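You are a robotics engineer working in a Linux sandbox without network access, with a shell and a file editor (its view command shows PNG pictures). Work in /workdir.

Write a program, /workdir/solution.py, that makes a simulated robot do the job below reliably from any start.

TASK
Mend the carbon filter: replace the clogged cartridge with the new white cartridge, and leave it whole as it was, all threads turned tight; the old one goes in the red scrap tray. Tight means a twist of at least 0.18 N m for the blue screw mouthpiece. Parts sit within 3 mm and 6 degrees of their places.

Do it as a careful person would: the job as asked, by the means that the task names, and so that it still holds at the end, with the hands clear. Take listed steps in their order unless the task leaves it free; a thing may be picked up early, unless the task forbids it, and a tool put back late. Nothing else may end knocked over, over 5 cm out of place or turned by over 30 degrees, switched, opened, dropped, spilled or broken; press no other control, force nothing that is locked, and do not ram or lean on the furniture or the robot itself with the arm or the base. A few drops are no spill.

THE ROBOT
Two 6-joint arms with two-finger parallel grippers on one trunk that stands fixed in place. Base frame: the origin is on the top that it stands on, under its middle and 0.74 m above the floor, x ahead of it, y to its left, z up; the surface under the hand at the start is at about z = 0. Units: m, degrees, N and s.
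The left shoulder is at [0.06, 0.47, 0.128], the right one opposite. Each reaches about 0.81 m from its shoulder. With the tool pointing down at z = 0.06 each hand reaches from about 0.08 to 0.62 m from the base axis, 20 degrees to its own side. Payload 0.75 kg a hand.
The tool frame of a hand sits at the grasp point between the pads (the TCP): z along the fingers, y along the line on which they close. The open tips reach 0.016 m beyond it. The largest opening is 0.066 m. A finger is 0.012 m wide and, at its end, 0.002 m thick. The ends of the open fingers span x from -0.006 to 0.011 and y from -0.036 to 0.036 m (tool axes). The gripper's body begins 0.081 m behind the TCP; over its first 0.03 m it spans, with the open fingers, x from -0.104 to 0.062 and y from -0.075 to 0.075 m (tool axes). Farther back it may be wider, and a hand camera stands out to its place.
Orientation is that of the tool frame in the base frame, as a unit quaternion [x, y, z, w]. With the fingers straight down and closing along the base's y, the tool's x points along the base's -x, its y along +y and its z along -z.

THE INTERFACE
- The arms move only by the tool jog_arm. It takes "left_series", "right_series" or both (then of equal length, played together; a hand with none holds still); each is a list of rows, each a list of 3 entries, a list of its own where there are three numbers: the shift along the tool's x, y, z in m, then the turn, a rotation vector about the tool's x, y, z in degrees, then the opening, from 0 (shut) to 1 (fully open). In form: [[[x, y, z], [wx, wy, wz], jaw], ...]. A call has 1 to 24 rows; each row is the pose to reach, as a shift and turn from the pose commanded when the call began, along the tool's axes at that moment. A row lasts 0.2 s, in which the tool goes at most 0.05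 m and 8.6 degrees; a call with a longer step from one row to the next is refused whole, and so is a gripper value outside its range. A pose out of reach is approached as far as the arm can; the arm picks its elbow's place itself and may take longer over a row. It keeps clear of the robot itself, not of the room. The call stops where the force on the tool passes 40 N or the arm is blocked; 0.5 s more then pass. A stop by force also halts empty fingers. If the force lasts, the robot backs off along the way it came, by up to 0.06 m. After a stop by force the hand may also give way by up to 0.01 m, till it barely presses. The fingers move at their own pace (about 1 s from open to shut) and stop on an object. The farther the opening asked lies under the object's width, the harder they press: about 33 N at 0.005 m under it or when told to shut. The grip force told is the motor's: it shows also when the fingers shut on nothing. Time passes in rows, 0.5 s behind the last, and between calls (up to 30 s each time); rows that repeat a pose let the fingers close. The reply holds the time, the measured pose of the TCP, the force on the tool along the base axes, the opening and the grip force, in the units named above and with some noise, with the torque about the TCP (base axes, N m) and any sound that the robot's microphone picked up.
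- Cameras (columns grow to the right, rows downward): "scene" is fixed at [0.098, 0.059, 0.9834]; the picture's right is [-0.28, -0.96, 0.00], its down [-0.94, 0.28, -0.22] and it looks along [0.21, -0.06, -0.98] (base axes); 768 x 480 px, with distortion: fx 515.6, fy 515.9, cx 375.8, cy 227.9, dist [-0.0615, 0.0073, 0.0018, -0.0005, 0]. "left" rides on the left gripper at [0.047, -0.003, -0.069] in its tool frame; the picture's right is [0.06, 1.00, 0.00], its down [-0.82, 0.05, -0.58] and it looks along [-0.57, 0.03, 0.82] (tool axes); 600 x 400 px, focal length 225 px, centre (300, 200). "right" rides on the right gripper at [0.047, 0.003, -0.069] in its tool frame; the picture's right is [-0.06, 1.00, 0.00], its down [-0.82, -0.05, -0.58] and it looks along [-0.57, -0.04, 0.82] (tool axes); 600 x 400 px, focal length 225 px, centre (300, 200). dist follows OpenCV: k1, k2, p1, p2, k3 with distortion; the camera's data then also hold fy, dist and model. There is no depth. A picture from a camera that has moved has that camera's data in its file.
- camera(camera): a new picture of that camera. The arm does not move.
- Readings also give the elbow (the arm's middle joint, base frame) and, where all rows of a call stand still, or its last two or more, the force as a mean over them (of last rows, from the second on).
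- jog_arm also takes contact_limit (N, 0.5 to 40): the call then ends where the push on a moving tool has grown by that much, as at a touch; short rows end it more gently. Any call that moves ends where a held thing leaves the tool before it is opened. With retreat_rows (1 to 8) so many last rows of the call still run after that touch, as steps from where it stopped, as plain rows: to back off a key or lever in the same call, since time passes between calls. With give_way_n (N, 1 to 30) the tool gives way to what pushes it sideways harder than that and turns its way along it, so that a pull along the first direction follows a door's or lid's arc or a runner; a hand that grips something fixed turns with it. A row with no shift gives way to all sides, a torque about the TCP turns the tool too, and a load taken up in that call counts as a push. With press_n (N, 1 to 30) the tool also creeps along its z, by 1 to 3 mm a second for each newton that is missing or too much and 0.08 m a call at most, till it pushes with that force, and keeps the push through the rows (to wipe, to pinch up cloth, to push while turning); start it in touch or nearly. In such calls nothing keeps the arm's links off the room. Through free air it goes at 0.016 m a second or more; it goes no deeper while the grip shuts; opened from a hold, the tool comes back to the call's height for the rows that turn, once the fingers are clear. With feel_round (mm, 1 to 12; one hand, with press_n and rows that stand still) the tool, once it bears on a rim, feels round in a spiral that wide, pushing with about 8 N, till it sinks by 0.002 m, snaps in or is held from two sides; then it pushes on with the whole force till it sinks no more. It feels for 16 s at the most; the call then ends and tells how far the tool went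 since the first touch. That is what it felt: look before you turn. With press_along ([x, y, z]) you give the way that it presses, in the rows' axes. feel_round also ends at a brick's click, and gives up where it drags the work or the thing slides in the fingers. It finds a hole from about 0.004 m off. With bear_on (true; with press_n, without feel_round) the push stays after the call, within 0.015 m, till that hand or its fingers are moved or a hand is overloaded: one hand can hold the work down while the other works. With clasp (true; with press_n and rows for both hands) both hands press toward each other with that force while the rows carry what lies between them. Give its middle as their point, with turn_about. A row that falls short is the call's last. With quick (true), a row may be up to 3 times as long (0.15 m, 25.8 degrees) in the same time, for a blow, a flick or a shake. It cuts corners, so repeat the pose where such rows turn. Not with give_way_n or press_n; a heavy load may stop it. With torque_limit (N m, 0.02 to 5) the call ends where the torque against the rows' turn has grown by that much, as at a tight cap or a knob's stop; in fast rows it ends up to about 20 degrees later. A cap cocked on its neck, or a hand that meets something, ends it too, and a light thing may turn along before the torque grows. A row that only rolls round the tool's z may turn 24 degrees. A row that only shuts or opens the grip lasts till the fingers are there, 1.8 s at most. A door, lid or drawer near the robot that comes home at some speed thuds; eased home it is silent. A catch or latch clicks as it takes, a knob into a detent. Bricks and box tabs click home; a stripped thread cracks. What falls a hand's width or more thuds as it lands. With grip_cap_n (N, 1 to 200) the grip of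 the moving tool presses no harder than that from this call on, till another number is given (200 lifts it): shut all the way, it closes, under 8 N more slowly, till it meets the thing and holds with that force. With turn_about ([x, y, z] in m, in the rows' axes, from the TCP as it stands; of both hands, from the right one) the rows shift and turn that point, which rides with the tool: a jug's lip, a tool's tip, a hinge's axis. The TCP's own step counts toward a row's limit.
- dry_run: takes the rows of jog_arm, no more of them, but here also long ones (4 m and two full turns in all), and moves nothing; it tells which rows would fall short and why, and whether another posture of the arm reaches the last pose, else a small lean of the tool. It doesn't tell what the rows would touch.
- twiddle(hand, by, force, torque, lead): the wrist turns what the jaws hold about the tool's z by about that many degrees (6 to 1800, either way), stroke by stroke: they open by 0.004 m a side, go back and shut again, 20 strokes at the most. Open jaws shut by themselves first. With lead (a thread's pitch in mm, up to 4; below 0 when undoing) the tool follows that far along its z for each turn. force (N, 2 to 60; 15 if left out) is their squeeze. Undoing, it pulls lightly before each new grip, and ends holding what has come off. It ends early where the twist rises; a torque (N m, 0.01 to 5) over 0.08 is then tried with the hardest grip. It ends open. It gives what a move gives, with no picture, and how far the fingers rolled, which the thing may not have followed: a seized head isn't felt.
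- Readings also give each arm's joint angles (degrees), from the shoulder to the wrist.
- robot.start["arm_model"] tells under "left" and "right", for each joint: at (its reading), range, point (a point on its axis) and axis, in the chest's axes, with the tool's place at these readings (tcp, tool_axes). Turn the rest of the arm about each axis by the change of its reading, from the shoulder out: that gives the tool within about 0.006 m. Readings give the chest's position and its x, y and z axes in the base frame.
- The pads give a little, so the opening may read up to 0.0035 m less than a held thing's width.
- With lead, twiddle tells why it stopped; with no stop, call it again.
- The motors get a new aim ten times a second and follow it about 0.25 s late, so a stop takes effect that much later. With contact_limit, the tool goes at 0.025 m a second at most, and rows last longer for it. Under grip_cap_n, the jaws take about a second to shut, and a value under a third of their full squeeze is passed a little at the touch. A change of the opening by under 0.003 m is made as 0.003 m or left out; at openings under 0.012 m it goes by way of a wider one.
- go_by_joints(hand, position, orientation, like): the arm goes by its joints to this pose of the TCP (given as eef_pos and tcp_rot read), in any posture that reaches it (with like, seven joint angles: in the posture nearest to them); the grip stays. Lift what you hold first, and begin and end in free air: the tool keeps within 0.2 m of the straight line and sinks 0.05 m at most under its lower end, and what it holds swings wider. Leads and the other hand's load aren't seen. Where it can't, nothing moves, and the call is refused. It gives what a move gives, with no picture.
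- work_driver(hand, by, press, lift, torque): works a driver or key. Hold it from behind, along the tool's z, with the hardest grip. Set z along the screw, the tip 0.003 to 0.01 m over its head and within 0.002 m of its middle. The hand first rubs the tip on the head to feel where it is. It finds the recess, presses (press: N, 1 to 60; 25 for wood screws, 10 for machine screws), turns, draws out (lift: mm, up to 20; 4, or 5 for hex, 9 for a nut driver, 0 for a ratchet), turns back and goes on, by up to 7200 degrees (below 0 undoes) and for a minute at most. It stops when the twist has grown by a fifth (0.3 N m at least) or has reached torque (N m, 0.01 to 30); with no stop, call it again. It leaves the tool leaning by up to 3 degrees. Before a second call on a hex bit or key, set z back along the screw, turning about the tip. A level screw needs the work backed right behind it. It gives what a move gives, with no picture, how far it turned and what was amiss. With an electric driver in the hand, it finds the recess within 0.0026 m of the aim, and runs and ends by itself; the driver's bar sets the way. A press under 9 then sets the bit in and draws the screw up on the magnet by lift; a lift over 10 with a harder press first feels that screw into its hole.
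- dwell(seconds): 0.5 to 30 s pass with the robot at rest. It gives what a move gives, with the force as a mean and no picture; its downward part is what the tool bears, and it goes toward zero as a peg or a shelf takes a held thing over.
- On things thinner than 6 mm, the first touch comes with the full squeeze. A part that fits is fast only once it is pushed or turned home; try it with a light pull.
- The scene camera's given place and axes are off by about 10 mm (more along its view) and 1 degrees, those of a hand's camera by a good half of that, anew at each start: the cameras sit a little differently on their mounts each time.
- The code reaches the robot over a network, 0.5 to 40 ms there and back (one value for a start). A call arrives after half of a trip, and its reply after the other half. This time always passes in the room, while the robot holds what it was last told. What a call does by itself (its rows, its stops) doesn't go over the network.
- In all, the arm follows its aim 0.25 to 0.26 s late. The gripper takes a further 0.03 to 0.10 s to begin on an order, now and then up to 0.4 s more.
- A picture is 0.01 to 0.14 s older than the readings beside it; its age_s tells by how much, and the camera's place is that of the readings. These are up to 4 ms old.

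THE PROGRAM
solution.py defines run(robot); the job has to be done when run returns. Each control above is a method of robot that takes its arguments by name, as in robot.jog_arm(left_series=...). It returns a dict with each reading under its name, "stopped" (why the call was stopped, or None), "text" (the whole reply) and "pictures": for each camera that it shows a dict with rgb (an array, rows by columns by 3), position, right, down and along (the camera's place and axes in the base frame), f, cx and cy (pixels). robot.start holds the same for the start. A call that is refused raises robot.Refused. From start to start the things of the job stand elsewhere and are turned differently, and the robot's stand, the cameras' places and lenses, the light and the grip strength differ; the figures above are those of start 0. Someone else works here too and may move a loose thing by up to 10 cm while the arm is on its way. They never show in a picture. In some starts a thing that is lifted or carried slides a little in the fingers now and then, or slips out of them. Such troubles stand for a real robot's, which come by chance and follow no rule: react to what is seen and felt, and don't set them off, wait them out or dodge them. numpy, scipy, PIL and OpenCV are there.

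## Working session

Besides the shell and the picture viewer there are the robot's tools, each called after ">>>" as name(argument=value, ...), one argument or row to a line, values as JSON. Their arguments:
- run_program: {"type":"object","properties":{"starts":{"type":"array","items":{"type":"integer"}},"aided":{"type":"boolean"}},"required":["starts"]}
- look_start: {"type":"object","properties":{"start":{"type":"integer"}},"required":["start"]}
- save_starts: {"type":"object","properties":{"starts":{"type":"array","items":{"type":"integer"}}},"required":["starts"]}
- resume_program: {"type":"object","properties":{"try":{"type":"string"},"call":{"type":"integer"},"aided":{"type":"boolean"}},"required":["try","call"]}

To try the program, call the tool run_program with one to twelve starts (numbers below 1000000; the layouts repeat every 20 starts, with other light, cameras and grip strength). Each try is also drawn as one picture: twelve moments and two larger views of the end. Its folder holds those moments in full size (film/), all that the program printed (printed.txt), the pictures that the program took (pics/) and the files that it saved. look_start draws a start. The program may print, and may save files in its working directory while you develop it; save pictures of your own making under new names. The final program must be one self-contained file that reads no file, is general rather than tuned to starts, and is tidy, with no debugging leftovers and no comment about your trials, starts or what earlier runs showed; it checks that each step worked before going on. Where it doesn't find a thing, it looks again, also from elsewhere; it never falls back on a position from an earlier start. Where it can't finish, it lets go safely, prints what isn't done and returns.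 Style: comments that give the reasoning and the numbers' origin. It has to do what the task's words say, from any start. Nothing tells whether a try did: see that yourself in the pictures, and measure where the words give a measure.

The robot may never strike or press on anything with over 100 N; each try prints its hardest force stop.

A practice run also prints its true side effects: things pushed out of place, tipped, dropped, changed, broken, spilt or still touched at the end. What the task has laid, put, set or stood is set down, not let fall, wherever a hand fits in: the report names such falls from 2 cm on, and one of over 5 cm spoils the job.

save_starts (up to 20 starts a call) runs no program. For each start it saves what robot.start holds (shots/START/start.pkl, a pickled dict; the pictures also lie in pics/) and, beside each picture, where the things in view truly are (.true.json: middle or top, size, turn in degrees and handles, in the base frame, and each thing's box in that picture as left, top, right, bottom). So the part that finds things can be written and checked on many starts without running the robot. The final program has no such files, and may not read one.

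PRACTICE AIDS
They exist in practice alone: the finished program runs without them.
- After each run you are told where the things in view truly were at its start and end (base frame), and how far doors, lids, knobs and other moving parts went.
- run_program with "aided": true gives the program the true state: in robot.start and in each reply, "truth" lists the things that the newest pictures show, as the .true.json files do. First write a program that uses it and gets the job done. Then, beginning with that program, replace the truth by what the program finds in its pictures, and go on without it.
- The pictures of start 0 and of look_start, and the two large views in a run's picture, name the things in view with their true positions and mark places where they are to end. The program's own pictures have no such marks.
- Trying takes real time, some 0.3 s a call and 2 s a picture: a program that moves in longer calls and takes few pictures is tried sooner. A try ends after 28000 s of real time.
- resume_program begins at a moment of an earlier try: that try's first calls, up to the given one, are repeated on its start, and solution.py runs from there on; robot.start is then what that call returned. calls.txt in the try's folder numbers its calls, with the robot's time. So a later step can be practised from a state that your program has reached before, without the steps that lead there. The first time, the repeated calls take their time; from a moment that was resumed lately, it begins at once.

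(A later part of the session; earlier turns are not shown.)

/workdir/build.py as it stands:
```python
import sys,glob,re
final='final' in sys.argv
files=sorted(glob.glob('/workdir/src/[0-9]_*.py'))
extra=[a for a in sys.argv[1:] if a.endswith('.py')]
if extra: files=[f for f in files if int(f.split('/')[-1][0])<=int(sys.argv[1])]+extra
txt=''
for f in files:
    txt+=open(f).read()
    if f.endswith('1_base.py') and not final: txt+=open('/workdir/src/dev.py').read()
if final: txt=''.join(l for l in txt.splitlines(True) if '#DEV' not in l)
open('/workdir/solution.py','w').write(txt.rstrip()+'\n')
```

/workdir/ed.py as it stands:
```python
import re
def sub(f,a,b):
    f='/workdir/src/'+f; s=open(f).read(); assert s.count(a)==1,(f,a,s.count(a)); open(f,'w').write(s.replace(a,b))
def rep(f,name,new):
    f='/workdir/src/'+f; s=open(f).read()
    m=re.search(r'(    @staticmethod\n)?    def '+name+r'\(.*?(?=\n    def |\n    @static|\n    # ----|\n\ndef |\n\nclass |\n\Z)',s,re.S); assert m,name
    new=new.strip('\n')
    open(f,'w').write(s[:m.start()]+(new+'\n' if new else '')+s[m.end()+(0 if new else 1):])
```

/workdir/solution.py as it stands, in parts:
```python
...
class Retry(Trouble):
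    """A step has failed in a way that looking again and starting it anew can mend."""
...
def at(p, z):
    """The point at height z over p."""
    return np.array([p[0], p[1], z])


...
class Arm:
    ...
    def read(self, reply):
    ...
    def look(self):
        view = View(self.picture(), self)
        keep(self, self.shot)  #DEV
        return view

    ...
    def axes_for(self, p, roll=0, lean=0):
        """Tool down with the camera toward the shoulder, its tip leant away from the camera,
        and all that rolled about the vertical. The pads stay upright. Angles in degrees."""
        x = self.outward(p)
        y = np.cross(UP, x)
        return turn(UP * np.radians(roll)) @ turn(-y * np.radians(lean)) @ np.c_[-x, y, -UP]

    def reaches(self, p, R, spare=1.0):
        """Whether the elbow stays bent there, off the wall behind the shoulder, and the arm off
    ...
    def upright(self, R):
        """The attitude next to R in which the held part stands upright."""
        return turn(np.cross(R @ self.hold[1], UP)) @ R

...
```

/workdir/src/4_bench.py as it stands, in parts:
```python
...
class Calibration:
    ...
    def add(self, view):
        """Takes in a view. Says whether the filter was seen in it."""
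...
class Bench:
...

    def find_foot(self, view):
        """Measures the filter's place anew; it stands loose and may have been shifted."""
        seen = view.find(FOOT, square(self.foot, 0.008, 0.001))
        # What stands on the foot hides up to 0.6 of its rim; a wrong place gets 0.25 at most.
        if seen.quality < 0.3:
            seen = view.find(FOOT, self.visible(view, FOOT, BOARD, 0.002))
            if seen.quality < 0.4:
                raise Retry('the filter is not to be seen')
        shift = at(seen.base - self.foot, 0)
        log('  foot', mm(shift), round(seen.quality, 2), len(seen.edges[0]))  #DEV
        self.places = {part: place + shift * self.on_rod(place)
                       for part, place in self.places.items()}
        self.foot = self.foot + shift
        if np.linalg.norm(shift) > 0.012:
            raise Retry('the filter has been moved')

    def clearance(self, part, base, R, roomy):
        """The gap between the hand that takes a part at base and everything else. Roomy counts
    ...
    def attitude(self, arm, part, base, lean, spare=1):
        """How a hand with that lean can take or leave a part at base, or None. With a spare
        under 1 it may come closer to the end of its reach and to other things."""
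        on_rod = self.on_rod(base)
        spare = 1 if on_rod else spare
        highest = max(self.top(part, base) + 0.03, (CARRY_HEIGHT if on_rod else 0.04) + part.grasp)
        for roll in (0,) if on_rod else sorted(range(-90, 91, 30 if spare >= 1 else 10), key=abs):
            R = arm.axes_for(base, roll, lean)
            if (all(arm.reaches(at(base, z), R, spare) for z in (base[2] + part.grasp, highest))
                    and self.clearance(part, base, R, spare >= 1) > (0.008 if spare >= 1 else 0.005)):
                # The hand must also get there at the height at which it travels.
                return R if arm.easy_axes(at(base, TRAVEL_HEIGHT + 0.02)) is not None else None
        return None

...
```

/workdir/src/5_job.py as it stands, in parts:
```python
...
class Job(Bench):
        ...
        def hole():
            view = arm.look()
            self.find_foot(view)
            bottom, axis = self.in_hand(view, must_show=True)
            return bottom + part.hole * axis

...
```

```bash
cd /workdir && cat src/5_job.py
```

```text
# ---------------------------------------------------------------- the job

ON_ROD, IN_TRAY, ASIDE, IN_THE_WAY = 'on the rod', 'in the scrap tray', 'aside', 'in the way'
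TRIES = 6
STROKE = 240  # degrees; the wrist rolls 175 each way


class Job(Bench):
    def __init__(self, robot):
        super().__init__(robot)
        self.missing = None  # a part that has to be looked for
        self.tight_height = None  # of the mouthpiece at first, as the hand camera measures it

    # ------------------------------------------------------------ carrying

    @staticmethod
    def in_hand(view, must_show=False):
        """Bottom and axis of the held part in the tool frame; it may have slid in the fingers."""
        arm, (p, R) = view.arm, view.tool
        base, axis = p + R @ arm.hold[0], R @ arm.hold[1]
        seen = view.fit(arm.held, base, axis, height=0.0015, tilt=1)
        q0 = seen.quality  #DEV
        # Between the pads it can tilt about the closing line, and slide across and along them:
        # by up to 36 mm, where nothing of it is left in its place.
        most_tilt, most_slide = (6, 14) if seen.quality > 0.3 else (24, 36)
        slides = np.mgrid[-6:7, -1:2, -most_slide:9].reshape(3, -1).T / 1000
        shifts = slides @ np.array([R[:, 0], R[:, 1], axis])

        def tilted(angle):
            tilt = turn(R[:, 1] * np.radians(angle))
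            guess = view.search(arm.held, p + tilt @ (base - p) + shifts, tilt @ axis)
            return view.fit(arm.held, guess, tilt @ axis, height=0.005, tilt=3)

        angles = sorted(range(-most_tilt, most_tilt + 1, 6), key=abs)
        slid = max(map(tilted, angles), key=lambda seen: seen.quality)
        has_slid = slid.quality > max(seen.quality + 0.12, SEEN)
        if has_slid or seen.quality > 0.4:
            seen = slid if has_slid else seen
            base, axis = seen.base, seen.axis
        elif must_show:
            raise Retry(f'the {arm.held.name} is not to be seen in the fingers')
        hold = R.T @ (base - p), R.T @ axis
        log('  hand', arm.held.name, round(q0, 2), round(slid.quality, 2), 'SLID' * int(has_slid), mm(hold[0] - arm.hold[0]), np.degrees(hold[1] - arm.hold[1]).round(1))  #DEV
        if has_slid or np.linalg.norm(hold[0] - arm.hold[0]) > 0.0015:
            arm.hold = hold
        return hold

    def check_place(self, arm, part):
        """Looks whether a part stands where it was thought to, and takes its exact place."""
        view, base = arm.look(), self.places[part]
        if self.on_rod(base):
            self.find_foot(view)
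        else:
            seen = view.find(part, square(base, 0.014, 0.001), height=0.002)
            log('  place', part.name, mm(seen.base - base), round(seen.quality, 2))  #DEV
            # Fingers close to it hide much of it; then it is enough that the place is the same.
            if seen.quality < (0.4 if apart(seen.base, base) < 0.002 else SEEN):
                raise Lost(part, base, 'where it was')
            self.places[part] = at(seen.base, BOARD)
        return self.places[part]

    def grasp(self, arm, part, R):
        """Closes the fingers on a part, and measures how it sits in them."""
        base = self.places[part]
        hover = self.top(part, base) + 0.03
        arm.grip(FULL_OPENING)
        self.travel(arm, at(base, hover), R)
        base = self.check_place(arm, part)
        arm.grip(part.opening)
        arm.settle(at(base, hover), R, within=0.0015)
        if not arm.move(base + UP * part.grasp, R, careful=True):
            raise Retry(f'the fingers do not get round the {part.name}')
        if not self.on_rod(base):  # from this low, too little of the foot shows
            base = self.check_place(arm, part)
        arm.settle(base + UP * part.grasp, R, within=0.001)
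        arm.grip(0)
        arm.held = part
        arm.relax()
        seen = arm.look().find(part, square(at(arm.p, base[2]), 0.005, 0.001, (-0.002, 0, 0.002)))
        log('  held', part.name, arm.opening, round(seen.quality, 2), mm(seen.base - base), mm(arm.p - base))  #DEV
        arm.hold = arm.R.T @ ((seen.base if seen.quality > SEEN else base) - arm.p), arm.R.T @ UP

    def lift(self, arm, R):
        part = arm.held
        base = self.places[part]
        way = (CARRY_HEIGHT if self.on_rod(base) else 0.04) - base[2]
        free = arm.move(at(base, arm.p[2] + way), R, careful=True)
        view = arm.look()
        threaded = part is MOUTHPIECE and self.on_rod(base)
        if free and threaded:  # the whole filter is light enough to come along
            places = square(self.foot, 0.004, 0.001, np.arange(0, 0.021, 0.005))
            seen = view.find(FOOT, places, height=0.005)
            log('  lifted foot', mm(seen.base - self.foot), round(seen.quality, 2))  #DEV
            free = seen.base[2] < BOARD + 0.008
        if not free:
            self.lower(arm, base, R)
            raise (Stuck if threaded else Retry)(f'the {part.name} does not come up')
        bottom = self.in_hand(view, must_show=True)[0]
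        if not self.on_rod(base) and np.linalg.norm(bottom) > part.grasp + 0.012:
            self.lower(arm, base, R)
            raise Retry(f'the {part.name} has slid to the fingertips')

    def lower(self, arm, base, R):
        """Lowers the held part till it rests at base, and only then lets go of it."""
        part, on_rod = arm.held, self.on_rod(base)
        bottom = self.in_hand(arm.look())[0]
        R = R if on_rod else arm.upright(R)
        moves = []
        for press in (0.002, 0.005, 0.005, 0.008):
            moves.append(arm.move(base - R @ bottom - UP * press, R, careful=True))
            bottom = self.in_hand(arm.look())[0]
            gap = (arm.p + arm.R @ bottom - base)[2]
            log('  lower', part.name, mm(arm.p + arm.R @ bottom - base))  #DEV
            if gap < 0.002:
                break
            if gap > 0.008 and on_rod:
                # It has caught on the rod: up a little, and down again from the very middle.
                log('CAUGHT', part.name, gap)  #DEV
                arm.move(arm.p + UP * 0.004, R, careful=True)
                arm.settle(at(self.foot, base[2] + gap + 0.003), R, 0.0003, bottom)
                arm.sink(0.007)
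        # What the board has stopped four times running rests on it, whatever the picture says.
        if gap > 0.006 and (on_rod or any(moves)):
            raise Retry(f'the {part.name} does not go down')
        arm.held, self.places[part] = None, base
        self.let_go(arm, part)

    def let_go(self, arm, part):
        arm.grip(max(part.opening, arm.opening))
        self.rise(arm, self.top(part, self.places[part]) + 0.03, careful=True)
        arm.grip(FULL_OPENING)

    def set_down(self, arm, base, R):
        part = arm.held
        if self.in_tray(base):
            self.travel(arm, at(base, self.safe_height(arm)))
            base = self.tray = self.check_tray(arm.look())
        R = arm.upright(R)
        self.travel(arm, base + UP * 0.035 - R @ arm.hold[0], R)
        self.lower(arm, base, R)
        if not self.in_tray(base):
            self.check_place(arm, part)
        elif not self.tray_is_filled():
            raise Lost(part, base, IN_TRAY)

    def tray_is_filled(self):
        """Whether something of a cartridge's size, 13 cm² end on, hides the tray's red floor."""
        arm = self.nearest_arm(self.tray)
        self.travel(arm, at(self.tray, TRAVEL_HEIGHT))
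        view = arm.look()
        self.tray = self.check_tray(view)
        step = 0.002
        hidden = np.sum(view.colours(square(self.tray, 0.034, step)) > -5) * step ** 2
        log('  filled', round(hidden * 1e4, 1))  #DEV
        return hidden > 0.0005

    def check_tray(self, view):
        tray, share = view.find_tray()
        log('  tray', mm(tray - self.tray) if share else None, round(share, 2))  #DEV
        if share > 0.7 and apart(tray, self.tray) < 0.03:
            return tray
        if share > 0.2 and apart(tray, self.tray) > 0.03:
            self.tray = tray
            raise Retry('the scrap tray has been moved')
        return self.tray

    def thread_on(self, arm, R):
        """Puts the held part on the rod. Its hole catches the tip from about 2 mm off."""
        part = arm.held

        def hole():
            view = arm.look()
            self.find_foot(view)
            bottom, axis = self.in_hand(view, must_show=True)
            return bottom + part.hole * axis

        # Should the tip be missed, the next aims lie round the first.
        for nudge in np.array([[0, 0, 0], [1, 0, 0], [-1, 0, 0], [0, 1, 0], [0, -1, 0]]) * 0.0013:
            upright = arm.upright(R)
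            self.travel(arm, at(self.foot, CARRY_HEIGHT) - upright @ arm.hold[0], upright)
            point, upright = hole(), arm.upright(R)
            arm.settle(at(self.foot, CARRY_HEIGHT + part.hole), upright, 0.0015, point)
            arm.move(at(self.foot, ROD_TIP + 0.006) - upright @ point, upright, careful=True)
            for _ in range(3):
                point = hole()
                aim = at(self.foot + R @ nudge, ROD_TIP + 0.004)
                if apart(arm.p + arm.R @ point, aim) < 0.0005:
                    break
                arm.settle(aim, upright, 0.0003, point)
            truth('aim', self, arm, part)  #DEV
            arm.sink((arm.p + arm.R @ point)[2] - ROD_TIP + 0.006)
            point = hole()
            log('  entered', part.name, mm(arm.p + arm.R @ point - at(self.foot, ROD_TIP)))  #DEV
            if (arm.p + arm.R @ point)[2] < ROD_TIP - 0.003:
                return self.lower(arm, at(self.foot, part.seat), upright)
            print(f'The {part.name} missed the rod.')
            arm.move(at(self.foot, CARRY_HEIGHT) - upright @ arm.hold[0], upright, careful=True)
        raise Retry(f'the {part.name} does not go on the rod')

    def where(self, part):
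        base = self.places[part]
        if self.on_rod(base):
            return ON_ROD
        if self.in_tray(base):
            return IN_TRAY
        return ASIDE if apart(base, self.foot) > 0.11 else IN_THE_WAY

    def next_leg(self, part, goal):
        """Target, arm and attitudes for a part's next move. Where no arm reaches both ends, the
        part is stood between them for the other arm. A nearly straight arm follows its commands
        badly, so ways with reach to spare come first, and cramped ones last."""
        source = self.places[part]
        target = {ON_ROD: at(self.foot, part.seat), IN_TRAY: self.tray}.get(goal)
        for spare, direct in ((2, 1), (1, 1), (2, 0), (1, 0), (0.5, 1), (0.5, 0)):
            if (direct and target is None) or not self.plan(part, source, source, spare):
                continue
            for spot in [target] if direct else self.free_spots(part):
                plan = self.plan(part, source, spot, spare)
                if plan and (direct or target is None or self.plan(part, spot, target, spare)):
                    return (spot, *plan)
        raise Trouble(f'no arm can bring the {part.name} {goal}')

    def clear_hand(self, arm):
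        """After a failed step: stands a held part on a free spot, or opens and draws back."""
        part = arm.held
        if part is None:
            arm.relax()
            # Low fingers open only as far as they must, so as to sweep nothing aside.
            arm.grip(min(arm.opening + 0.012, FULL_OPENING))
            self.rise(arm, careful=True)
            return arm.grip(FULL_OPENING)
        self.rise(arm, careful=True)
        lean = -np.degrees(np.arcsin(arm.hold[1][0]))
        for spare in (2, 1):
            for spot in self.free_spots(part):
                R = self.attitude(arm, part, spot, lean, spare)
                if R is not None:
                    return self.set_down(arm, spot, R)
        raise Trouble(f'there is no room to put the {part.name} down')

    def persist(self, step, *arguments):
        """Runs a step, and starts it anew with empty hands where it fails."""
        for attempt in range(TRIES):
            try:
                for arm in self.arms * (attempt > 0):
                    self.clear_hand(arm)
                return step(*arguments)
            except (Retry, ValueError) as why:  # the latter from a fit to a useless picture
                print(f'Starting a step anew: {why}.')
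                log('RETRY', why, [(arm.reply['time'], arm.p) for arm in self.arms])  #DEV
                reason = why
                if isinstance(why, Lost):
                    self.missing = why.part
                    self.places[why.part] = at(why.place, BOARD)
        raise Trouble(f'after {TRIES} tries {reason}')

    def recover(self, part):
        """Finds a part that has been moved or has slipped out of the fingers."""
        if not self.look_for(part):
            # If it is not in the tray, it has dropped back along the rod; the fingers will tell.
            in_tray = part is CLOGGED and self.tray_is_filled()
            self.places[part] = self.tray if in_tray else at(self.foot, part.seat)

    def bring(self, part, goal):
        """Moves a part to its goal from wherever it is."""
        if self.missing:
            self.recover(self.missing)
            self.missing = None
        for _ in range(TRIES):
            if self.where(part) == goal != ON_ROD:
                return
            target, arm, here, there = self.next_leg(part, goal)
            log('BRING', part.name, goal, arm.name, self.places[part], target, 't', arm.reply['time'], 'lean', np.degrees(np.arccos(-here[2, 2])).round(), 'roll', [np.degrees(np.arctan2(*(R[:2, 1] @ arm.axes_for(p)[:2, :2]))).round() for R, p in ((here, self.places[part]), (there, target))])  #DEV
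            self.grasp(arm, part, here)
            if self.where(part) == goal:
                return self.lower(arm, self.places[part], here)
            self.lift(arm, here)
            if self.on_rod(target):
                return self.thread_on(arm, there)
            self.set_down(arm, target, there)
        raise Trouble(f'the {part.name} does not get {goal}')

    # ------------------------------------------------------------ screwing

    def see_mouthpiece(self, arm):
        view = arm.look()
        places = square(at(self.foot, TIGHT_SEAT), 0.006, 0.001, np.arange(-0.002, 0.0101, 0.001))
        seen = view.find(MOUTHPIECE, places, height=0.005)
        log('  mouth', mm(seen.base - at(arm.p, 0)), round(seen.quality, 2), mm(arm.p[2]))  #DEV
        truth('screw', self, arm, MOUTHPIECE)  #DEV
        if seen.quality < SEEN:
            raise Retry('the mouthpiece is not on the rod')
        return seen.base

    @staticmethod
    def screw_grasp(base):
        """The pads cover most of the mouthpiece's skirt, and the tips clear the dome by 0.0055."""
        return at(base, min(base[2] + 0.0215, TIGHT_SEAT + 0.025))

    def take_mouthpiece(self):
        """Sets the open fingers round the mouthpiece, with the wrist's axis on the rod's."""
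        arm = self.nearest_arm(self.foot)
        arm.grip(FULL_OPENING)
        self.travel(arm, at(self.foot, TRAVEL_HEIGHT))
        self.find_foot(arm.look())
        arm.grip(MOUTHPIECE.opening)
        arm.settle(at(self.foot, TRAVEL_HEIGHT - 0.01), arm.easy_axes(arm.p), within=0.002)
        p = self.screw_grasp(self.see_mouthpiece(arm))
        if not arm.move(p, arm.axes_for(self.foot), careful=True):
            raise Retry('the fingers do not get round the mouthpiece')
        self.centre(arm)
        return arm

    def centre(self, arm):
        """Strokes off the axis would drag the loose filter about."""
        self.find_foot(arm.look())
        arm.settle(self.screw_grasp(self.see_mouthpiece(arm)), arm.axes_for(self.foot), 0.0004)

    def next_hold(self, arm, way):
        """Opens, rolls back and pinches the mouthpiece for a stroke that way; 1 undoes.

        Returns the height at which the mouthpiece was seen meanwhile."""
        arm.relax()
        arm.grip(MOUTHPIECE.width + 0.011)
        arm.roll_to(0)
        base = self.see_mouthpiece(arm)
        if apart(base, arm.p) > 0.001 or abs(self.screw_grasp(base)[2] - arm.p[2]) > 0.0022:
            self.centre(arm)
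        arm.roll_to(-way * STROKE / 2)
        arm.grip(MOUTHPIECE.width - 0.01)
        return base[2]

    @staticmethod
    def stroke(arm, way):
        """A fast stroke; says whether a rising twist cut it short. Without a light push the hand
        would lift the filter by the thread, and that would then turn along."""
        arm.bear_down(0)
        return arm.roll(way * STROKE, torque_limit=0.15)

    def leave_mouthpiece(self, arm):
        arm.relax()
        arm.grip(MOUTHPIECE.opening)
        arm.roll_to(0)
        self.let_go(arm, MOUTHPIECE)

    def unscrew(self):
        """Turns till the mouthpiece no longer rises; its thread lifts it by 0.8 mm a stroke,
        and by 7.5 mm in all."""
        arm = self.take_mouthpiece()
        heights = [self.next_hold(arm, 1)]
        self.tight_height = self.tight_height or heights[0]
        for _ in range(30):
            if heights[-1] < self.tight_height + 0.0005:
                # Pressed to the board, the filter stays put till the thread gives.
                arm.bear_down(3)
                arm.roll(STROKE / 2)
            else:
                self.stroke(arm, 1)
            heights.append(self.next_hold(arm, 1))
            is_up = heights[-1] > self.tight_height + 0.0065
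            if is_up and len(heights) > 2 and heights[-1] < min(heights[-3:]) + 0.0006:
                return self.leave_mouthpiece(arm)
        raise Trouble('the mouthpiece does not come loose')

    def screw_on(self):
        """Turns till the mouthpiece is as low as at first, and tight in two holds running."""
        arm = self.take_mouthpiece()
        was_tight = False
        for _ in range(30):
            left = self.next_hold(arm, -1) - self.tight_height
            # Whole strokes only while the seat is two of them away: a fast one ends too late.
            if left > 0.0018:
                tight = self.stroke(arm, -1)
                if tight and was_tight:
                    self.leave_mouthpiece(arm)
                    raise Stuck('the mouthpiece jams before it is home')
            else:
                tight = self.feel_home(arm, 3 if was_tight else 6)
                if tight and was_tight:
                    return self.leave_mouthpiece(arm)
            was_tight = tight
        raise Trouble('the mouthpiece does not get tight')

    @staticmethod
    def feel_home(arm, step):
        """One stroke in steps of so many degrees. Says whether the mouthpiece got tight in it.

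        The wrist's friction reads as 0.06 N m and the noise is 0.03, so a mean of 0.3 in two
        readings is well over the 0.18 asked for. From the seat on, the twist grows by 0.013 N m
        a degree."""
        for _ in range(STROKE // step):
            arm.roll(-step)
            if arm.reading['torque'][2] > 0.17:
                break
        else:
            return False
        twists = [arm.reading['torque'][2]]
        arm.bear_down(3)  # by its own weight the filter stays put only up to about 0.3 N m
        while len(twists) * step < 48 and np.mean(twists[-2:]) < 0.3:
            arm.roll(-step / 2)
            twists.append(arm.reading['torque'][2])
        log('  twists', np.array(twists))  #DEV
        return np.mean(twists[-2:]) >= 0.3

    # ------------------------------------------------------------ the whole

    def take_off_mouthpiece(self):
        for _ in range(3):
            self.persist(self.unscrew)
            try:
                return self.persist(self.bring, MOUTHPIECE, ASIDE)
            except Stuck as why:
                print(f'Unscrewing further: {why}.')
        raise Trouble('the mouthpiece does not come off')

    def put_on_mouthpiece(self):
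        for _ in range(3):
            self.persist(self.bring, MOUTHPIECE, ON_ROD)
            try:
                return self.persist(self.screw_on)
            except Stuck as why:
                print(f'Setting it on anew: {why}.')
                self.take_off_mouthpiece()
        raise Trouble('the mouthpiece does not go on')

    def prepare(self):
        self.persist(self.survey)
        # Where the white cartridge has to change hands, few spots will do; it gets first pick.
        self.reserved[WHITE] = self.next_leg(WHITE, ON_ROD)[0]

    def steps(self):
        moves = ((DOME, ASIDE), (SCREEN, ASIDE), (CLOGGED, IN_TRAY),
                 (WHITE, ON_ROD), (SCREEN, ON_ROD), (DOME, ON_ROD))
        return {'find the parts': self.prepare,
                'take the mouthpiece off': self.take_off_mouthpiece,
                **{f'put the {part.name} {goal}': partial(self.persist, self.bring, part, goal)
                   for part, goal in moves},
                'screw the mouthpiece on tight': self.put_on_mouthpiece}


def run(robot):
    job = Job(robot)
    to_do = job.steps()
    try:
        for name, step in list(to_do.items()):
            step()
            del to_do[name]
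        print('The filter is mended.')
    except Trouble as why:
        print(f'Stopped: {why}. Not done: {"; ".join(to_do)}.')
    finally:  #DEV
        dump()  #DEV
    for arm in job.arms:
        try:
            job.persist(job.clear_hand, arm)
            job.persist(job.home, arm)
        except Trouble as why:
            print(f'The {arm.name} arm is not parked: {why}.')
```

```bash
cd /workdir && cp -r src src_bak_036 && python3 - <<'E'
from ed import sub
sub('4_bench.py','''    def find_foot(self, view):
        """Measures the filter's place anew; it stands loose and may have been shifted."""
''','''    def find_foot(self, view, must_show=True):
        """Measures the filter's place anew; it stands loose and may have been shifted."""
''')
sub('4_bench.py','''            if seen.quality < 0.4:
                raise Retry('the filter is not to be seen')
''','''            if seen.quality < 0.4:
                if must_show:
                    raise Retry('the filter is not to be seen')
                return
''')
sub('5_job.py','''        def hole():
            view = arm.look()
            self.find_foot(view)
''','''        def hole(from_above=False):
            view = arm.look()
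            self.find_foot(view, must_show=from_above)  # lower down, the held part may hide it
''')
sub('5_job.py','''            point, upright = hole(), arm.upright(R)
''','''            point, upright = hole(from_above=True), arm.upright(R)
''')
E
python3 build.py final && python3 -m py_compile solution.py && awk 'length>100' solution.py; grep -n "DEV\|truth\|log(\|imwrite\|open(" solution.py; wc -l solution.py; python3 -m pyflakes solution.py 2>&1 | head; grep -n "q0\b" solution.py | head
```

```text
                    and self.clearance(part, base, R, spare >= 1) > (0.008 if spare >= 1 else 0.005)):
199:    light = np.log(cv2.GaussianBlur(picture['rgb'].sum(2, dtype=np.float32), (0, 0), 0.7) + 30)
240:                'yellow': 5 * (r - b) / level, 'light': 2.5 * np.log(total),
241:                'dark': -2.5 * np.log(total),
242:                'not pale': 10 * (g - r) / level - 1.5 * np.log(total)}
1372 solution.py
python3.13: No module named pyflakes
368:        self.q0 = np.radians(model['at'])[FREE_JOINTS]
396:        for axis, point, angle in zip(self.axes, self.points, q - self.q0):
```

```bash
cd /workdir && python3 - <<'E'
from ed import sub
sub('4_bench.py','''        for roll in (0,) if on_rod else sorted(range(-90, 91, 30 if spare >= 1 else 10), key=abs):
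            R = arm.axes_for(base, roll, lean)
            if (all(arm.reaches(at(base, z), R, spare) for z in (base[2] + part.grasp, highest))
                    and self.clearance(part, base, R, spare >= 1) > (0.008 if spare >= 1 else 0.005)):
''','''        roomy = spare >= 1
        for roll in (0,) if on_rod else sorted(range(-90, 91, 30 if roomy else 10), key=abs):
            R = arm.axes_for(base, roll, lean)
            if (all(arm.reaches(at(base, z), R, spare) for z in (base[2] + part.grasp, highest))
                    and self.clearance(part, base, R, roomy) > (0.008 if roomy else 0.005)):
''')
E
python3 build.py final && python3 -m py_compile solution.py && awk 'length>100' solution.py; python3 - <<'E'
import ast,builtins
t=ast.parse(open('/workdir/solution.py').read())
defined=set(dir(builtins))
for n in ast.walk(t):
    if isinstance(n,(ast.FunctionDef,ast.ClassDef)): defined.add(n.name)
    if isinstance(n,ast.Name) and isinstance(n.ctx,ast.Store): defined.add(n.id)
    if isinstance(n,ast.arg): defined.add(n.arg)
    if isinstance(n,ast.alias): defined.add((n.asname or n.name))
    if isinstance(n,ast.ExceptHandler) and n.name: defined.add(n.name)
used={n.id for n in ast.walk(t) if isinstance(n,ast.Name) and isinstance(n.ctx,ast.Load)}
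print('undefined',used-defined)
attrs={n.attr for n in ast.walk(t) if isinstance(n,ast.Attribute) and isinstance(n.ctx,ast.Load)}
print('unused',[d for d in defined-set(dir(builtins)) if d not in used and d not in attrs])
E
```

```text
undefined set()
unused ['run', '_']
```

>>> run_program(
  starts=[200,201,202,203,204,205,206,207,208,209,210,211],
  aided=false,
)

```text
start 200: the program ran to its end; ended at 1866 s after 1320 calls; force stops 0; side effects: none; picture: runs/037_start200/film.png
truly, at the start (base frame, m): white cartridge middle [0.273, -0.193, 0.031], turned 171.0 degrees; glass filter dome middle [0.355, 0.052, 0.065], turned -90.0 degrees; blue screw mouthpiece middle [0.355, 0.052, 0.121], turned -90.0 degrees; scrap top [0.315, 0.287, 0.015], turned -90.0 degrees; red scrap tray middle [0.315, 0.287, 0.02], turned -90.0 degrees; steel filter foot middle [0.366, 0.052, 0.064], turned -90.0 degrees; green work board middle [0.465, 0.052, 0.006], turned -90.0 degrees; filter leaflet middle [0.622, 0.052, 0.144], turned -90.0 degrees
truly, at the end (base frame, m): glass filter dome middle [0.354, 0.054, 0.065], turned -93.0 degrees; blue screw mouthpiece middle [0.353, 0.054, 0.121], turned -118.0 degrees; clogged cartridge middle [0.315, 0.284, 0.035], turned -71.0 degrees; scrap top [0.315, 0.287, 0.015], turned -90.0 degrees; red scrap tray middle [0.315, 0.287, 0.02], turned -90.0 degrees; steel filter foot middle [0.364, 0.053, 0.064], turned -93.0 degrees; green work board middle [0.465, 0.052, 0.006], turned -90.0 degrees; filter leaflet middle [0.622, 0.052, 0.144], turned -90.0 degrees
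Starting a step anew: the white cartridge is not where it was.
The filter is mended.

start 201: the program ran to its end; ended at 1878 s after 1276 calls; force stops 0; side effects: none; picture: runs/037_start201/film.png
truly, at the start (base frame, m): white cartridge middle [0.228, -0.262, 0.031], turned -54.0 degrees; glass filter dome middle [0.255, 0.002, 0.065], turned -90.0 degrees; blue screw mouthpiece middle [0.255, 0.002, 0.121], turned -90.0 degrees; filter leaflet middle [0.522, 0.002, 0.144], turned -90.0 degrees; steel filter foot middle [0.266, 0.002, 0.064], turned -90.0 degrees; green work board middle [0.365, 0.002, 0.006], turned -90.0 degrees; red scrap tray middle [0.215, 0.237, 0.02], turned -90.0 degrees
truly, at the end (base frame, m): glass filter dome middle [0.255, 0.001, 0.065], turned -92.0 degrees; blue screw mouthpiece middle [0.255, 0.002, 0.121], turned -121.0 degrees; red scrap tray middle [0.215, 0.237, 0.02], turned -90.0 degrees; filter leaflet middle [0.522, 0.002, 0.144], turned -90.0 degrees; green work board middle [0.365, 0.002, 0.006], turned -90.0 degrees; steel filter foot middle [0.266, 0.002, 0.064], turned -91.0 degrees
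The filter is mended.

start 202: the program ran to its end; ended at 2071 s after 1398 calls; force stops 0; side effects: none; picture: runs/037_start202/film.png
truly, at the start (base frame, m): white cartridge middle [0.253, -0.219, 0.031], turned -56.0 degrees; glass filter dome middle [0.255, 0.002, 0.065], turned -90.0 degrees; blue screw mouthpiece middle [0.255, 0.002, 0.121], turned -90.0 degrees; scrap top [0.215, 0.237, 0.015], turned -90.0 degrees; red scrap tray middle [0.215, 0.237, 0.02], turned -90.0 degrees; filter leaflet middle [0.522, 0.002, 0.144], turned -90.0 degrees; steel filter foot middle [0.266, 0.002, 0.064], turned -90.0 degrees; green work board middle [0.365, 0.002, 0.006], turned -90.0 degrees
truly, at the end (base frame, m): glass filter dome middle [0.255, 0.003, 0.065], turned -92.0 degrees; blue screw mouthpiece middle [0.255, 0.002, 0.121], turned -15.0 degrees; clogged cartridge middle [0.215, 0.232, 0.035], turned -80.0 degrees; scrap top [0.215, 0.237, 0.015], turned -90.0 degrees; red scrap tray middle [0.215, 0.237, 0.02], turned -90.0 degrees; filter leaflet middle [0.522, 0.002, 0.144], turned -90.0 degrees; green work board middle [0.365, 0.002, 0.006], turned -90.0 degrees; steel filter foot middle [0.267, 0.002, 0.064], turned -92.0 degrees
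The filter is mended.

start 203: the program ran to its end; ended at 1690 s after 1208 calls; force stops 0; side effects: none; picture: runs/037_start203/film.png
truly, at the start (base frame, m): white cartridge middle [0.344, -0.114, 0.031], turned -151.0 degrees; glass filter dome middle [0.305, 0.052, 0.065], turned -90.0 degrees; blue screw mouthpiece middle [0.305, 0.052, 0.121], turned -90.0 degrees; scrap top [0.265, 0.287, 0.015], turned -90.0 degrees; steel filter foot middle [0.316, 0.052, 0.064], turned -90.0 degrees; red scrap tray middle [0.265, 0.287, 0.02], turned -90.0 degrees; green work board middle [0.415, 0.052, 0.006], turned -90.0 degrees; filter leaflet middle [0.572, 0.052, 0.144], turned -90.0 degrees
truly, at the end (base frame, m): glass filter dome middle [0.303, 0.055, 0.065], turned 119.0 degrees; blue screw mouthpiece middle [0.303, 0.055, 0.121], turned 69.0 degrees; clogged cartridge middle [0.265, 0.285, 0.035], turned -63.0 degrees; scrap top [0.265, 0.287, 0.015], turned -90.0 degrees; red scrap tray middle [0.265, 0.287, 0.02], turned -90.0 degrees; filter leaflet middle [0.572, 0.052, 0.144], turned -90.0 degrees; steel filter foot middle [0.314, 0.055, 0.064], turned -93.0 degrees; green work board middle [0.415, 0.052, 0.006], turned -90.0 degrees
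The filter is mended.

start 204: the program ran to its end; ended at 2368 s after 1468 calls; force stops 0; side effects: none; picture: runs/037_start204/film.png
truly, at the start (base frame, m): white cartridge middle [0.25, -0.306, 0.031], turned 14.0 degrees; glass filter dome middle [0.305, -0.048, 0.065], turned -90.0 degrees; blue screw mouthpiece middle [0.305, -0.048, 0.121], turned -90.0 degrees; scrap top [0.265, 0.187, 0.015], turned -90.0 degrees; steel filter foot middle [0.316, -0.048, 0.064], turned -90.0 degrees; red scrap tray middle [0.265, 0.187, 0.02], turned -90.0 degrees; green work board middle [0.415, -0.048, 0.006], turned -90.0 degrees; filter leaflet middle [0.572, -0.048, 0.144], turned -90.0 degrees
truly, at the end (base frame, m): white cartridge middle [0.305, -0.048, 0.051], turned 32.0 degrees; brass filter screen middle [0.304, -0.048, 0.079], turned -89.0 degrees; glass filter dome middle [0.305, -0.047, 0.065], turned -94.0 degrees; blue screw mouthpiece middle [0.305, -0.048, 0.121], turned -143.0 degrees; clogged cartridge middle [0.266, 0.183, 0.035], turned -79.0 degrees; scrap top [0.265, 0.187, 0.015], turned -90.0 degrees; red scrap tray middle [0.265, 0.187, 0.02], turned -90.0 degrees; steel filter foot middle [0.316, -0.048, 0.064], turned -91.0 degrees; filter leaflet middle [0.572, -0.048, 0.144], turned -90.0 degrees; green work board middle [0.415, -0.048, 0.006], turned -90.0 degrees
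The filter is mended.

start 205: the program ran to its end; ended at 1950 s after 1358 calls; force stops 0; side effects: none; picture: runs/037_start205/film.png
truly, at the start (base frame, m): white cartridge middle [0.269, -0.242, 0.031], turned -90.0 degrees; glass filter dome middle [0.305, 0.052, 0.065], turned -90.0 degrees; blue screw mouthpiece middle [0.305, 0.052, 0.121], turned -90.0 degrees; scrap top [0.265, 0.287, 0.015], turned -90.0 degrees; red scrap tray middle [0.265, 0.287, 0.02], turned -90.0 degrees; steel filter foot middle [0.316, 0.052, 0.064], turned -90.0 degrees; green work board middle [0.415, 0.052, 0.006], turned -90.0 degrees; filter leaflet middle [0.572, 0.052, 0.144], turned -90.0 degrees
truly, at the end (base frame, m): glass filter dome middle [0.307, 0.053, 0.065], turned -92.0 degrees; blue screw mouthpiece middle [0.308, 0.052, 0.121], turned 6.0 degrees; clogged cartridge middle [0.267, 0.286, 0.035], turned -71.0 degrees; scrap top [0.265, 0.287, 0.015], turned -90.0 degrees; red scrap tray middle [0.265, 0.287, 0.02], turned -90.0 degrees; steel filter foot middle [0.319, 0.052, 0.064], turned -92.0 degrees; filter leaflet middle [0.572, 0.052, 0.144], turned -90.0 degrees; green work board middle [0.415, 0.052, 0.006], turned -90.0 degrees
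Starting a step anew: a place is out of reach of the right arm.
The filter is mended.

start 206: the program ran to its end; ended at 2241 s after 1495 calls; force stops 0; side effects: none; picture: runs/037_start206/film.png
truly, at the start (base frame, m): white cartridge middle [0.242, -0.232, 0.031], turned -80.0 degrees; glass filter dome middle [0.305, -0.048, 0.065], turned -90.0 degrees; blue screw mouthpiece middle [0.305, -0.048, 0.121], turned -90.0 degrees; scrap top [0.265, 0.187, 0.015], turned -90.0 degrees; red scrap tray middle [0.265, 0.187, 0.02], turned -90.0 degrees; steel filter foot middle [0.316, -0.048, 0.064], turned -90.0 degrees; green work board middle [0.415, -0.048, 0.006], turned -90.0 degrees; filter leaflet middle [0.572, -0.048, 0.144], turned -90.0 degrees
truly, at the end (base frame, m): white cartridge middle [0.305, -0.049, 0.051], turned -78.0 degrees; brass filter screen middle [0.305, -0.048, 0.079], turned -89.0 degrees; glass filter dome middle [0.306, -0.048, 0.065], turned -93.0 degrees; blue screw mouthpiece middle [0.305, -0.048, 0.121], turned -2.0 degrees; clogged cartridge middle [0.267, 0.183, 0.035], turned -79.0 degrees; scrap top [0.265, 0.187, 0.015], turned -90.0 degrees; red scrap tray middle [0.265, 0.187, 0.02], turned -90.0 degrees; filter leaflet middle [0.572, -0.048, 0.144], turned -90.0 degrees; steel filter foot middle [0.317, -0.049, 0.064], turned -92.0 degrees; green work board middle [0.415, -0.048, 0.006], turned -90.0 degrees
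Starting a step anew: the white cartridge is not where it was.
The brass screen missed the rod.
The filter is mended.

start 207: the program ran to its end; ended at 1973 s after 1329 calls; force stops 0; side effects: none; picture: runs/037_start207/film.png
truly, at the start (base frame, m): white cartridge middle [0.221, -0.285, 0.031], turned 12.0 degrees; glass filter dome middle [0.255, 0.002, 0.065], turned -90.0 degrees; blue screw mouthpiece middle [0.255, 0.002, 0.121], turned -90.0 degrees; scrap top [0.215, 0.237, 0.015], turned -90.0 degrees; filter leaflet middle [0.522, 0.002, 0.144], turned -90.0 degrees; steel filter foot middle [0.266, 0.002, 0.064], turned -90.0 degrees; green work board middle [0.365, 0.002, 0.006], turned -90.0 degrees; red scrap tray middle [0.215, 0.237, 0.02], turned -90.0 degrees
truly, at the end (base frame, m): glass filter dome middle [0.252, 0.003, 0.065], turned -95.0 degrees; blue screw mouthpiece middle [0.252, 0.004, 0.121], turned -23.0 degrees; clogged cartridge middle [0.216, 0.233, 0.035], turned -78.0 degrees; scrap top [0.215, 0.237, 0.015], turned -90.0 degrees; red scrap tray middle [0.215, 0.237, 0.02], turned -90.0 degrees; filter leaflet middle [0.522, 0.002, 0.144], turned -90.0 degrees; green work board middle [0.365, 0.002, 0.006], turned -90.0 degrees; steel filter foot middle [0.263, 0.003, 0.064], turned -94.0 degrees
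The filter is mended.

start 208: the program ran to its end; ended at 1964 s after 1324 calls; force stops 0; side effects: none; picture: runs/037_start208/film.png
truly, at the start (base frame, m): white cartridge middle [0.193, -0.253, 0.031], turned -125.0 degrees; glass filter dome middle [0.305, -0.048, 0.065], turned -90.0 degrees; blue screw mouthpiece middle [0.305, -0.048, 0.121], turned -90.0 degrees; scrap top [0.265, 0.187, 0.015], turned -90.0 degrees; steel filter foot middle [0.316, -0.048, 0.064], turned -90.0 degrees; red scrap tray middle [0.265, 0.187, 0.02], turned -90.0 degrees; green work board middle [0.415, -0.048, 0.006], turned -90.0 degrees; filter leaflet middle [0.572, -0.048, 0.144], turned -90.0 degrees
truly, at the end (base frame, m): white cartridge middle [0.306, -0.047, 0.051], turned -126.0 degrees; brass filter screen middle [0.307, -0.047, 0.079], turned -88.0 degrees; glass filter dome middle [0.305, -0.047, 0.065], turned -95.0 degrees; blue screw mouthpiece middle [0.306, -0.047, 0.121], turned 114.0 degrees; clogged cartridge middle [0.265, 0.187, 0.035], turned -77.0 degrees; scrap top [0.265, 0.187, 0.015], turned -90.0 degrees; red scrap tray middle [0.265, 0.187, 0.02], turned -90.0 degrees; steel filter foot middle [0.317, -0.047, 0.064], turned -91.0 degrees; filter leaflet middle [0.572, -0.048, 0.144], turned -90.0 degrees; green work board middle [0.415, -0.048, 0.006], turned -90.0 degrees
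The filter is mended.

start 209: the program ran to its end; ended at 2158 s after 1443 calls; force stops 0; side effects: none; picture: runs/037_start209/film.png
truly, at the start (base frame, m): white cartridge middle [0.142, -0.22, 0.031], turned -33.0 degrees; glass filter dome middle [0.255, 0.002, 0.065], turned -90.0 degrees; blue screw mouthpiece middle [0.255, 0.002, 0.121], turned -90.0 degrees; scrap top [0.215, 0.237, 0.015], turned -90.0 degrees; filter leaflet middle [0.522, 0.002, 0.144], turned -90.0 degrees; steel filter foot middle [0.266, 0.002, 0.064], turned -90.0 degrees; red scrap tray middle [0.215, 0.237, 0.02], turned -90.0 degrees; green work board middle [0.365, 0.002, 0.006], turned -90.0 degrees
truly, at the end (base frame, m): glass filter dome middle [0.255, 0.003, 0.065], turned -91.0 degrees; blue screw mouthpiece middle [0.255, 0.003, 0.121], turned 92.0 degrees; clogged cartridge middle [0.214, 0.236, 0.035], turned -78.0 degrees; scrap top [0.215, 0.237, 0.015], turned -90.0 degrees; red scrap tray middle [0.215, 0.237, 0.02], turned -90.0 degrees; filter leaflet middle [0.522, 0.002, 0.144], turned -90.0 degrees; green work board middle [0.365, 0.002, 0.006], turned -90.0 degrees; steel filter foot middle [0.267, 0.003, 0.064], turned -90.0 degrees
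Starting a step anew: the brass screen is not where it was.
The filter is mended.

start 210: the program ran to its end; ended at 914 s after 642 calls; force stops 0; side effects: none; picture: runs/037_start210/film.png
truly, at the start (base frame, m): white cartridge middle [0.37, -0.15, 0.031], turned 99.0 degrees; glass filter dome middle [0.355, 0.052, 0.065], turned -90.0 degrees; blue screw mouthpiece middle [0.355, 0.052, 0.121], turned -90.0 degrees; scrap top [0.315, 0.287, 0.015], turned -90.0 degrees; red scrap tray middle [0.315, 0.287, 0.02], turned -90.0 degrees; steel filter foot middle [0.366, 0.052, 0.064], turned -90.0 degrees; green work board middle [0.465, 0.052, 0.006], turned -90.0 degrees; filter leaflet middle [0.622, 0.052, 0.144], turned -90.0 degrees
truly, at the end (base frame, m): white cartridge middle [0.37, -0.15, 0.031], turned 99.0 degrees; glass filter dome middle [0.361, 0.057, 0.079], turned -79.0 degrees; blue screw mouthpiece middle [0.296, 0.164, 0.029], turned 23.0 degrees; clogged cartridge middle [0.355, 0.052, 0.051], turned -95.0 degrees; scrap top [0.315, 0.287, 0.015], turned -90.0 degrees; red scrap tray middle [0.315, 0.287, 0.02], turned -90.0 degrees; steel filter foot middle [0.366, 0.052, 0.064], turned -90.0 degrees; green work board middle [0.465, 0.052, 0.006], turned -90.0 degrees; filter leaflet middle [0.622, 0.052, 0.144], turned -90.0 degrees
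Starting a step anew: the glass dome is not in the fingers.
Starting a step anew: the glass dome is not in the fingers.
Starting a step anew: the fingers do not get round the glass dome.
Starting a step anew: the fingers do not get round the glass dome.
Starting a step anew: the fingers do not get round the glass dome.
Starting a step anew: the fingers do not get round the glass dome.
Stopped: after 6 tries the fingers do not get round the glass dome. Not done: put the glass dome aside; put the brass screen aside; put the clogged cartridge in the scrap tray; put the white cartridge on the rod; put the brass screen on the rod; put the glass dome on the rod; screw the mouthpiece on tight.

start 211: the program ran to its end; ended at 2440 s after 1582 calls; force stops 0; side effects: none; picture: runs/037_start211/film.png
truly, at the start (base frame, m): white cartridge middle [0.412, -0.191, 0.031], turned 82.0 degrees; glass filter dome middle [0.355, 0.002, 0.065], turned -90.0 degrees; blue screw mouthpiece middle [0.355, 0.002, 0.121], turned -90.0 degrees; scrap top [0.315, 0.237, 0.015], turned -90.0 degrees; red scrap tray middle [0.315, 0.237, 0.02], turned -90.0 degrees; steel filter foot middle [0.366, 0.002, 0.064], turned -90.0 degrees; green work board middle [0.465, 0.002, 0.006], turned -90.0 degrees; filter leaflet middle [0.622, 0.002, 0.144], turned -90.0 degrees
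truly, at the end (base frame, m): glass filter dome middle [0.352, 0.006, 0.065], turned -89.0 degrees; blue screw mouthpiece middle [0.353, 0.006, 0.121], turned -44.0 degrees; clogged cartridge middle [0.316, 0.237, 0.035], turned -71.0 degrees; scrap top [0.315, 0.237, 0.015], turned -90.0 degrees; red scrap tray middle [0.315, 0.237, 0.02], turned -90.0 degrees; steel filter foot middle [0.364, 0.006, 0.064], turned -90.0 degrees; green work board middle [0.465, 0.002, 0.006], turned -90.0 degrees; filter leaflet middle [0.622, 0.002, 0.144], turned -90.0 degrees
The white cartridge missed the rod.
The white cartridge missed the rod.
The filter is mended.
```

View /workdir/runs/037_start210/film.png

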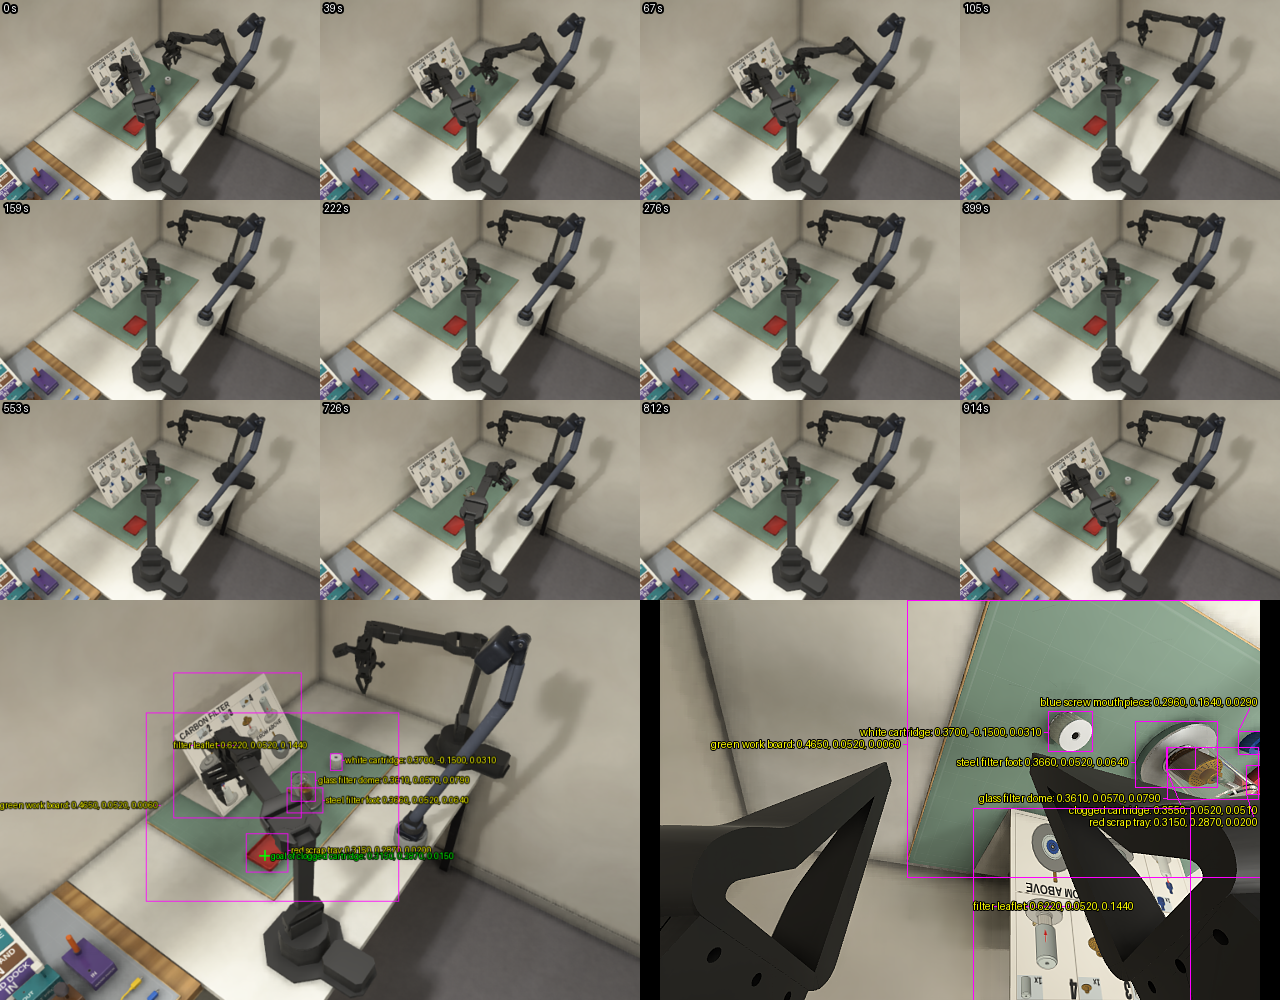

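```bash
cd /workdir && ls runs/037_start210 runs/037_start210/pics | tail -60; tail -150 runs/037_start210/calls.txt | cut -c1-200
```

```text
498_left.json
498_left.png
501_left.json
501_left.png
505_left.json
505_left.png
527_left.json
527_left.png
530_left.json
530_left.png
533_left.json
533_left.png
536_left.json
536_left.png
541_right.json
541_right.png
544_right.json
544_right.png
549_left.json
549_left.png
552_left.json
552_left.png
556_left.json
556_left.png
561_right.json
561_right.png
564_right.json
564_right.png
572_left.json
572_left.png
574_left.json
574_left.png
577_left.json
577_left.png
581_left.json
581_left.png
603_left.json
603_left.png
605_left.json
605_left.png
608_left.json
608_left.png
611_left.json
611_left.png
634_left.json
634_left.png
636_left.json
636_left.png
639_left.json
639_left.png
642_left.json
642_left.png
646_left.json
646_left.png
668_left.json
668_left.png
670_left.json
670_left.png
673_left.json
673_left.png
493 707.3 s camera
494 709.8 s jog_arm
495 710.9 s jog_arm
496 710.9 s camera
497 714.6 s jog_arm
498 715.7 s jog_arm
499 717.0 s jog_arm
500 718.1 s jog_arm
501 718.1 s camera
502 720.9 s jog_arm
503 722.0 s jog_arm
504 722.0 s camera
505 725.8 s jog_arm
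506 726.9 s jog_arm
507 726.9 s camera
508 732.4 s jog_arm
509 733.5 s jog_arm
510 736.6 s jog_arm
511 737.8 s jog_arm
512 737.8 s camera
513 740.7 s jog_arm
514 741.9 s jog_arm
515 741.9 s camera
516 743.3 s jog_arm
517 745.5 s jog_arm
518 746.6 s jog_arm
519 749.7 s jog_arm
520 750.8 s jog_arm
521 751.9 s jog_arm
522 753.1 s jog_arm
523 753.1 s camera
524 753.8 s jog_arm
525 753.8 s camera
526 754.5 s jog_arm
527 761.9 s dwell
528 761.9 s camera
529 762.6 s jog_arm
530 769.9 s dwell
531 769.9 s camera
532 770.6 s jog_arm
533 772.0 s jog_arm
534 773.3 s jog_arm
535 774.6 s jog_arm
536 775.7 s jog_arm
537 776.8 s jog_arm
538 777.5 s jog_arm
539 778.9 s jog_arm
540 780.2 s jog_arm
541 781.5 s jog_arm
542 782.8 s jog_arm
543 784.2 s jog_arm
544 785.5 s jog_arm
545 786.6 s jog_arm
546 787.3 s jog_arm
547 788.4 s jog_arm
548 789.1 s jog_arm
549 789.9 s jog_arm
550 790.6 s jog_arm
551 791.7 s jog_arm
552 792.8 s jog_arm
553 792.8 s camera
554 793.6 s jog_arm
555 793.6 s camera
556 794.3 s jog_arm
557 801.6 s dwell
558 801.6 s camera
559 802.4 s jog_arm
560 809.7 s dwell
561 809.7 s camera
562 810.4 s jog_arm
563 811.7 s jog_arm
564 813.0 s jog_arm
565 814.4 s jog_arm
566 815.5 s jog_arm
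567 816.6 s jog_arm
568 817.3 s jog_arm
569 818.7 s jog_arm
570 820.0 s jog_arm
571 821.3 s jog_arm
572 822.6 s jog_arm
573 823.9 s jog_arm
574 825.3 s jog_arm
575 826.4 s jog_arm
576 827.1 s jog_arm
577 828.2 s jog_arm
578 828.9 s jog_arm
579 829.6 s jog_arm
580 830.4 s jog_arm
581 831.5 s jog_arm
582 832.6 s jog_arm
583 832.6 s camera
584 833.4 s jog_arm
585 833.4 s camera
586 834.1 s jog_arm
587 841.4 s dwell
588 841.4 s camera
589 842.1 s jog_arm
590 849.4 s dwell
591 849.5 s camera
592 850.2 s jog_arm
593 857.5 s dwell
594 857.5 s camera
595 858.2 s jog_arm
596 859.5 s jog_arm
597 860.9 s jog_arm
598 862.2 s jog_arm
599 863.3 s jog_arm
600 864.4 s jog_arm
601 865.1 s jog_arm
602 866.5 s jog_arm
603 867.8 s jog_arm
604 869.1 s jog_arm
605 870.4 s jog_arm
606 871.8 s jog_arm
607 872.7 s jog_arm
608 873.8 s jog_arm
609 874.5 s jog_arm
610 875.6 s jog_arm
611 876.4 s jog_arm
612 877.1 s jog_arm
613 877.8 s jog_arm
614 878.9 s jog_arm
615 880.1 s jog_arm
616 880.1 s camera
617 880.9 s jog_arm
618 880.9 s camera
619 881.6 s jog_arm
620 888.9 s dwell
621 888.9 s camera
622 889.6 s jog_arm
623 891.0 s jog_arm
624 892.3 s jog_arm
625 893.6 s jog_arm
626 894.9 s jog_arm
627 896.0 s jog_arm
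628 897.2 s jog_arm
629 897.9 s jog_arm
630 899.2 s jog_arm
631 900.5 s jog_arm
632 901.9 s jog_arm
633 903.2 s jog_arm
634 904.5 s jog_arm
635 905.8 s jog_arm
636 906.9 s jog_arm
637 907.7 s jog_arm
638 910.8 s jog_arm
639 911.9 s jog_arm
640 913.0 s jog_arm
641 913.7 s jog_arm
642 914.5 s jog_arm
```

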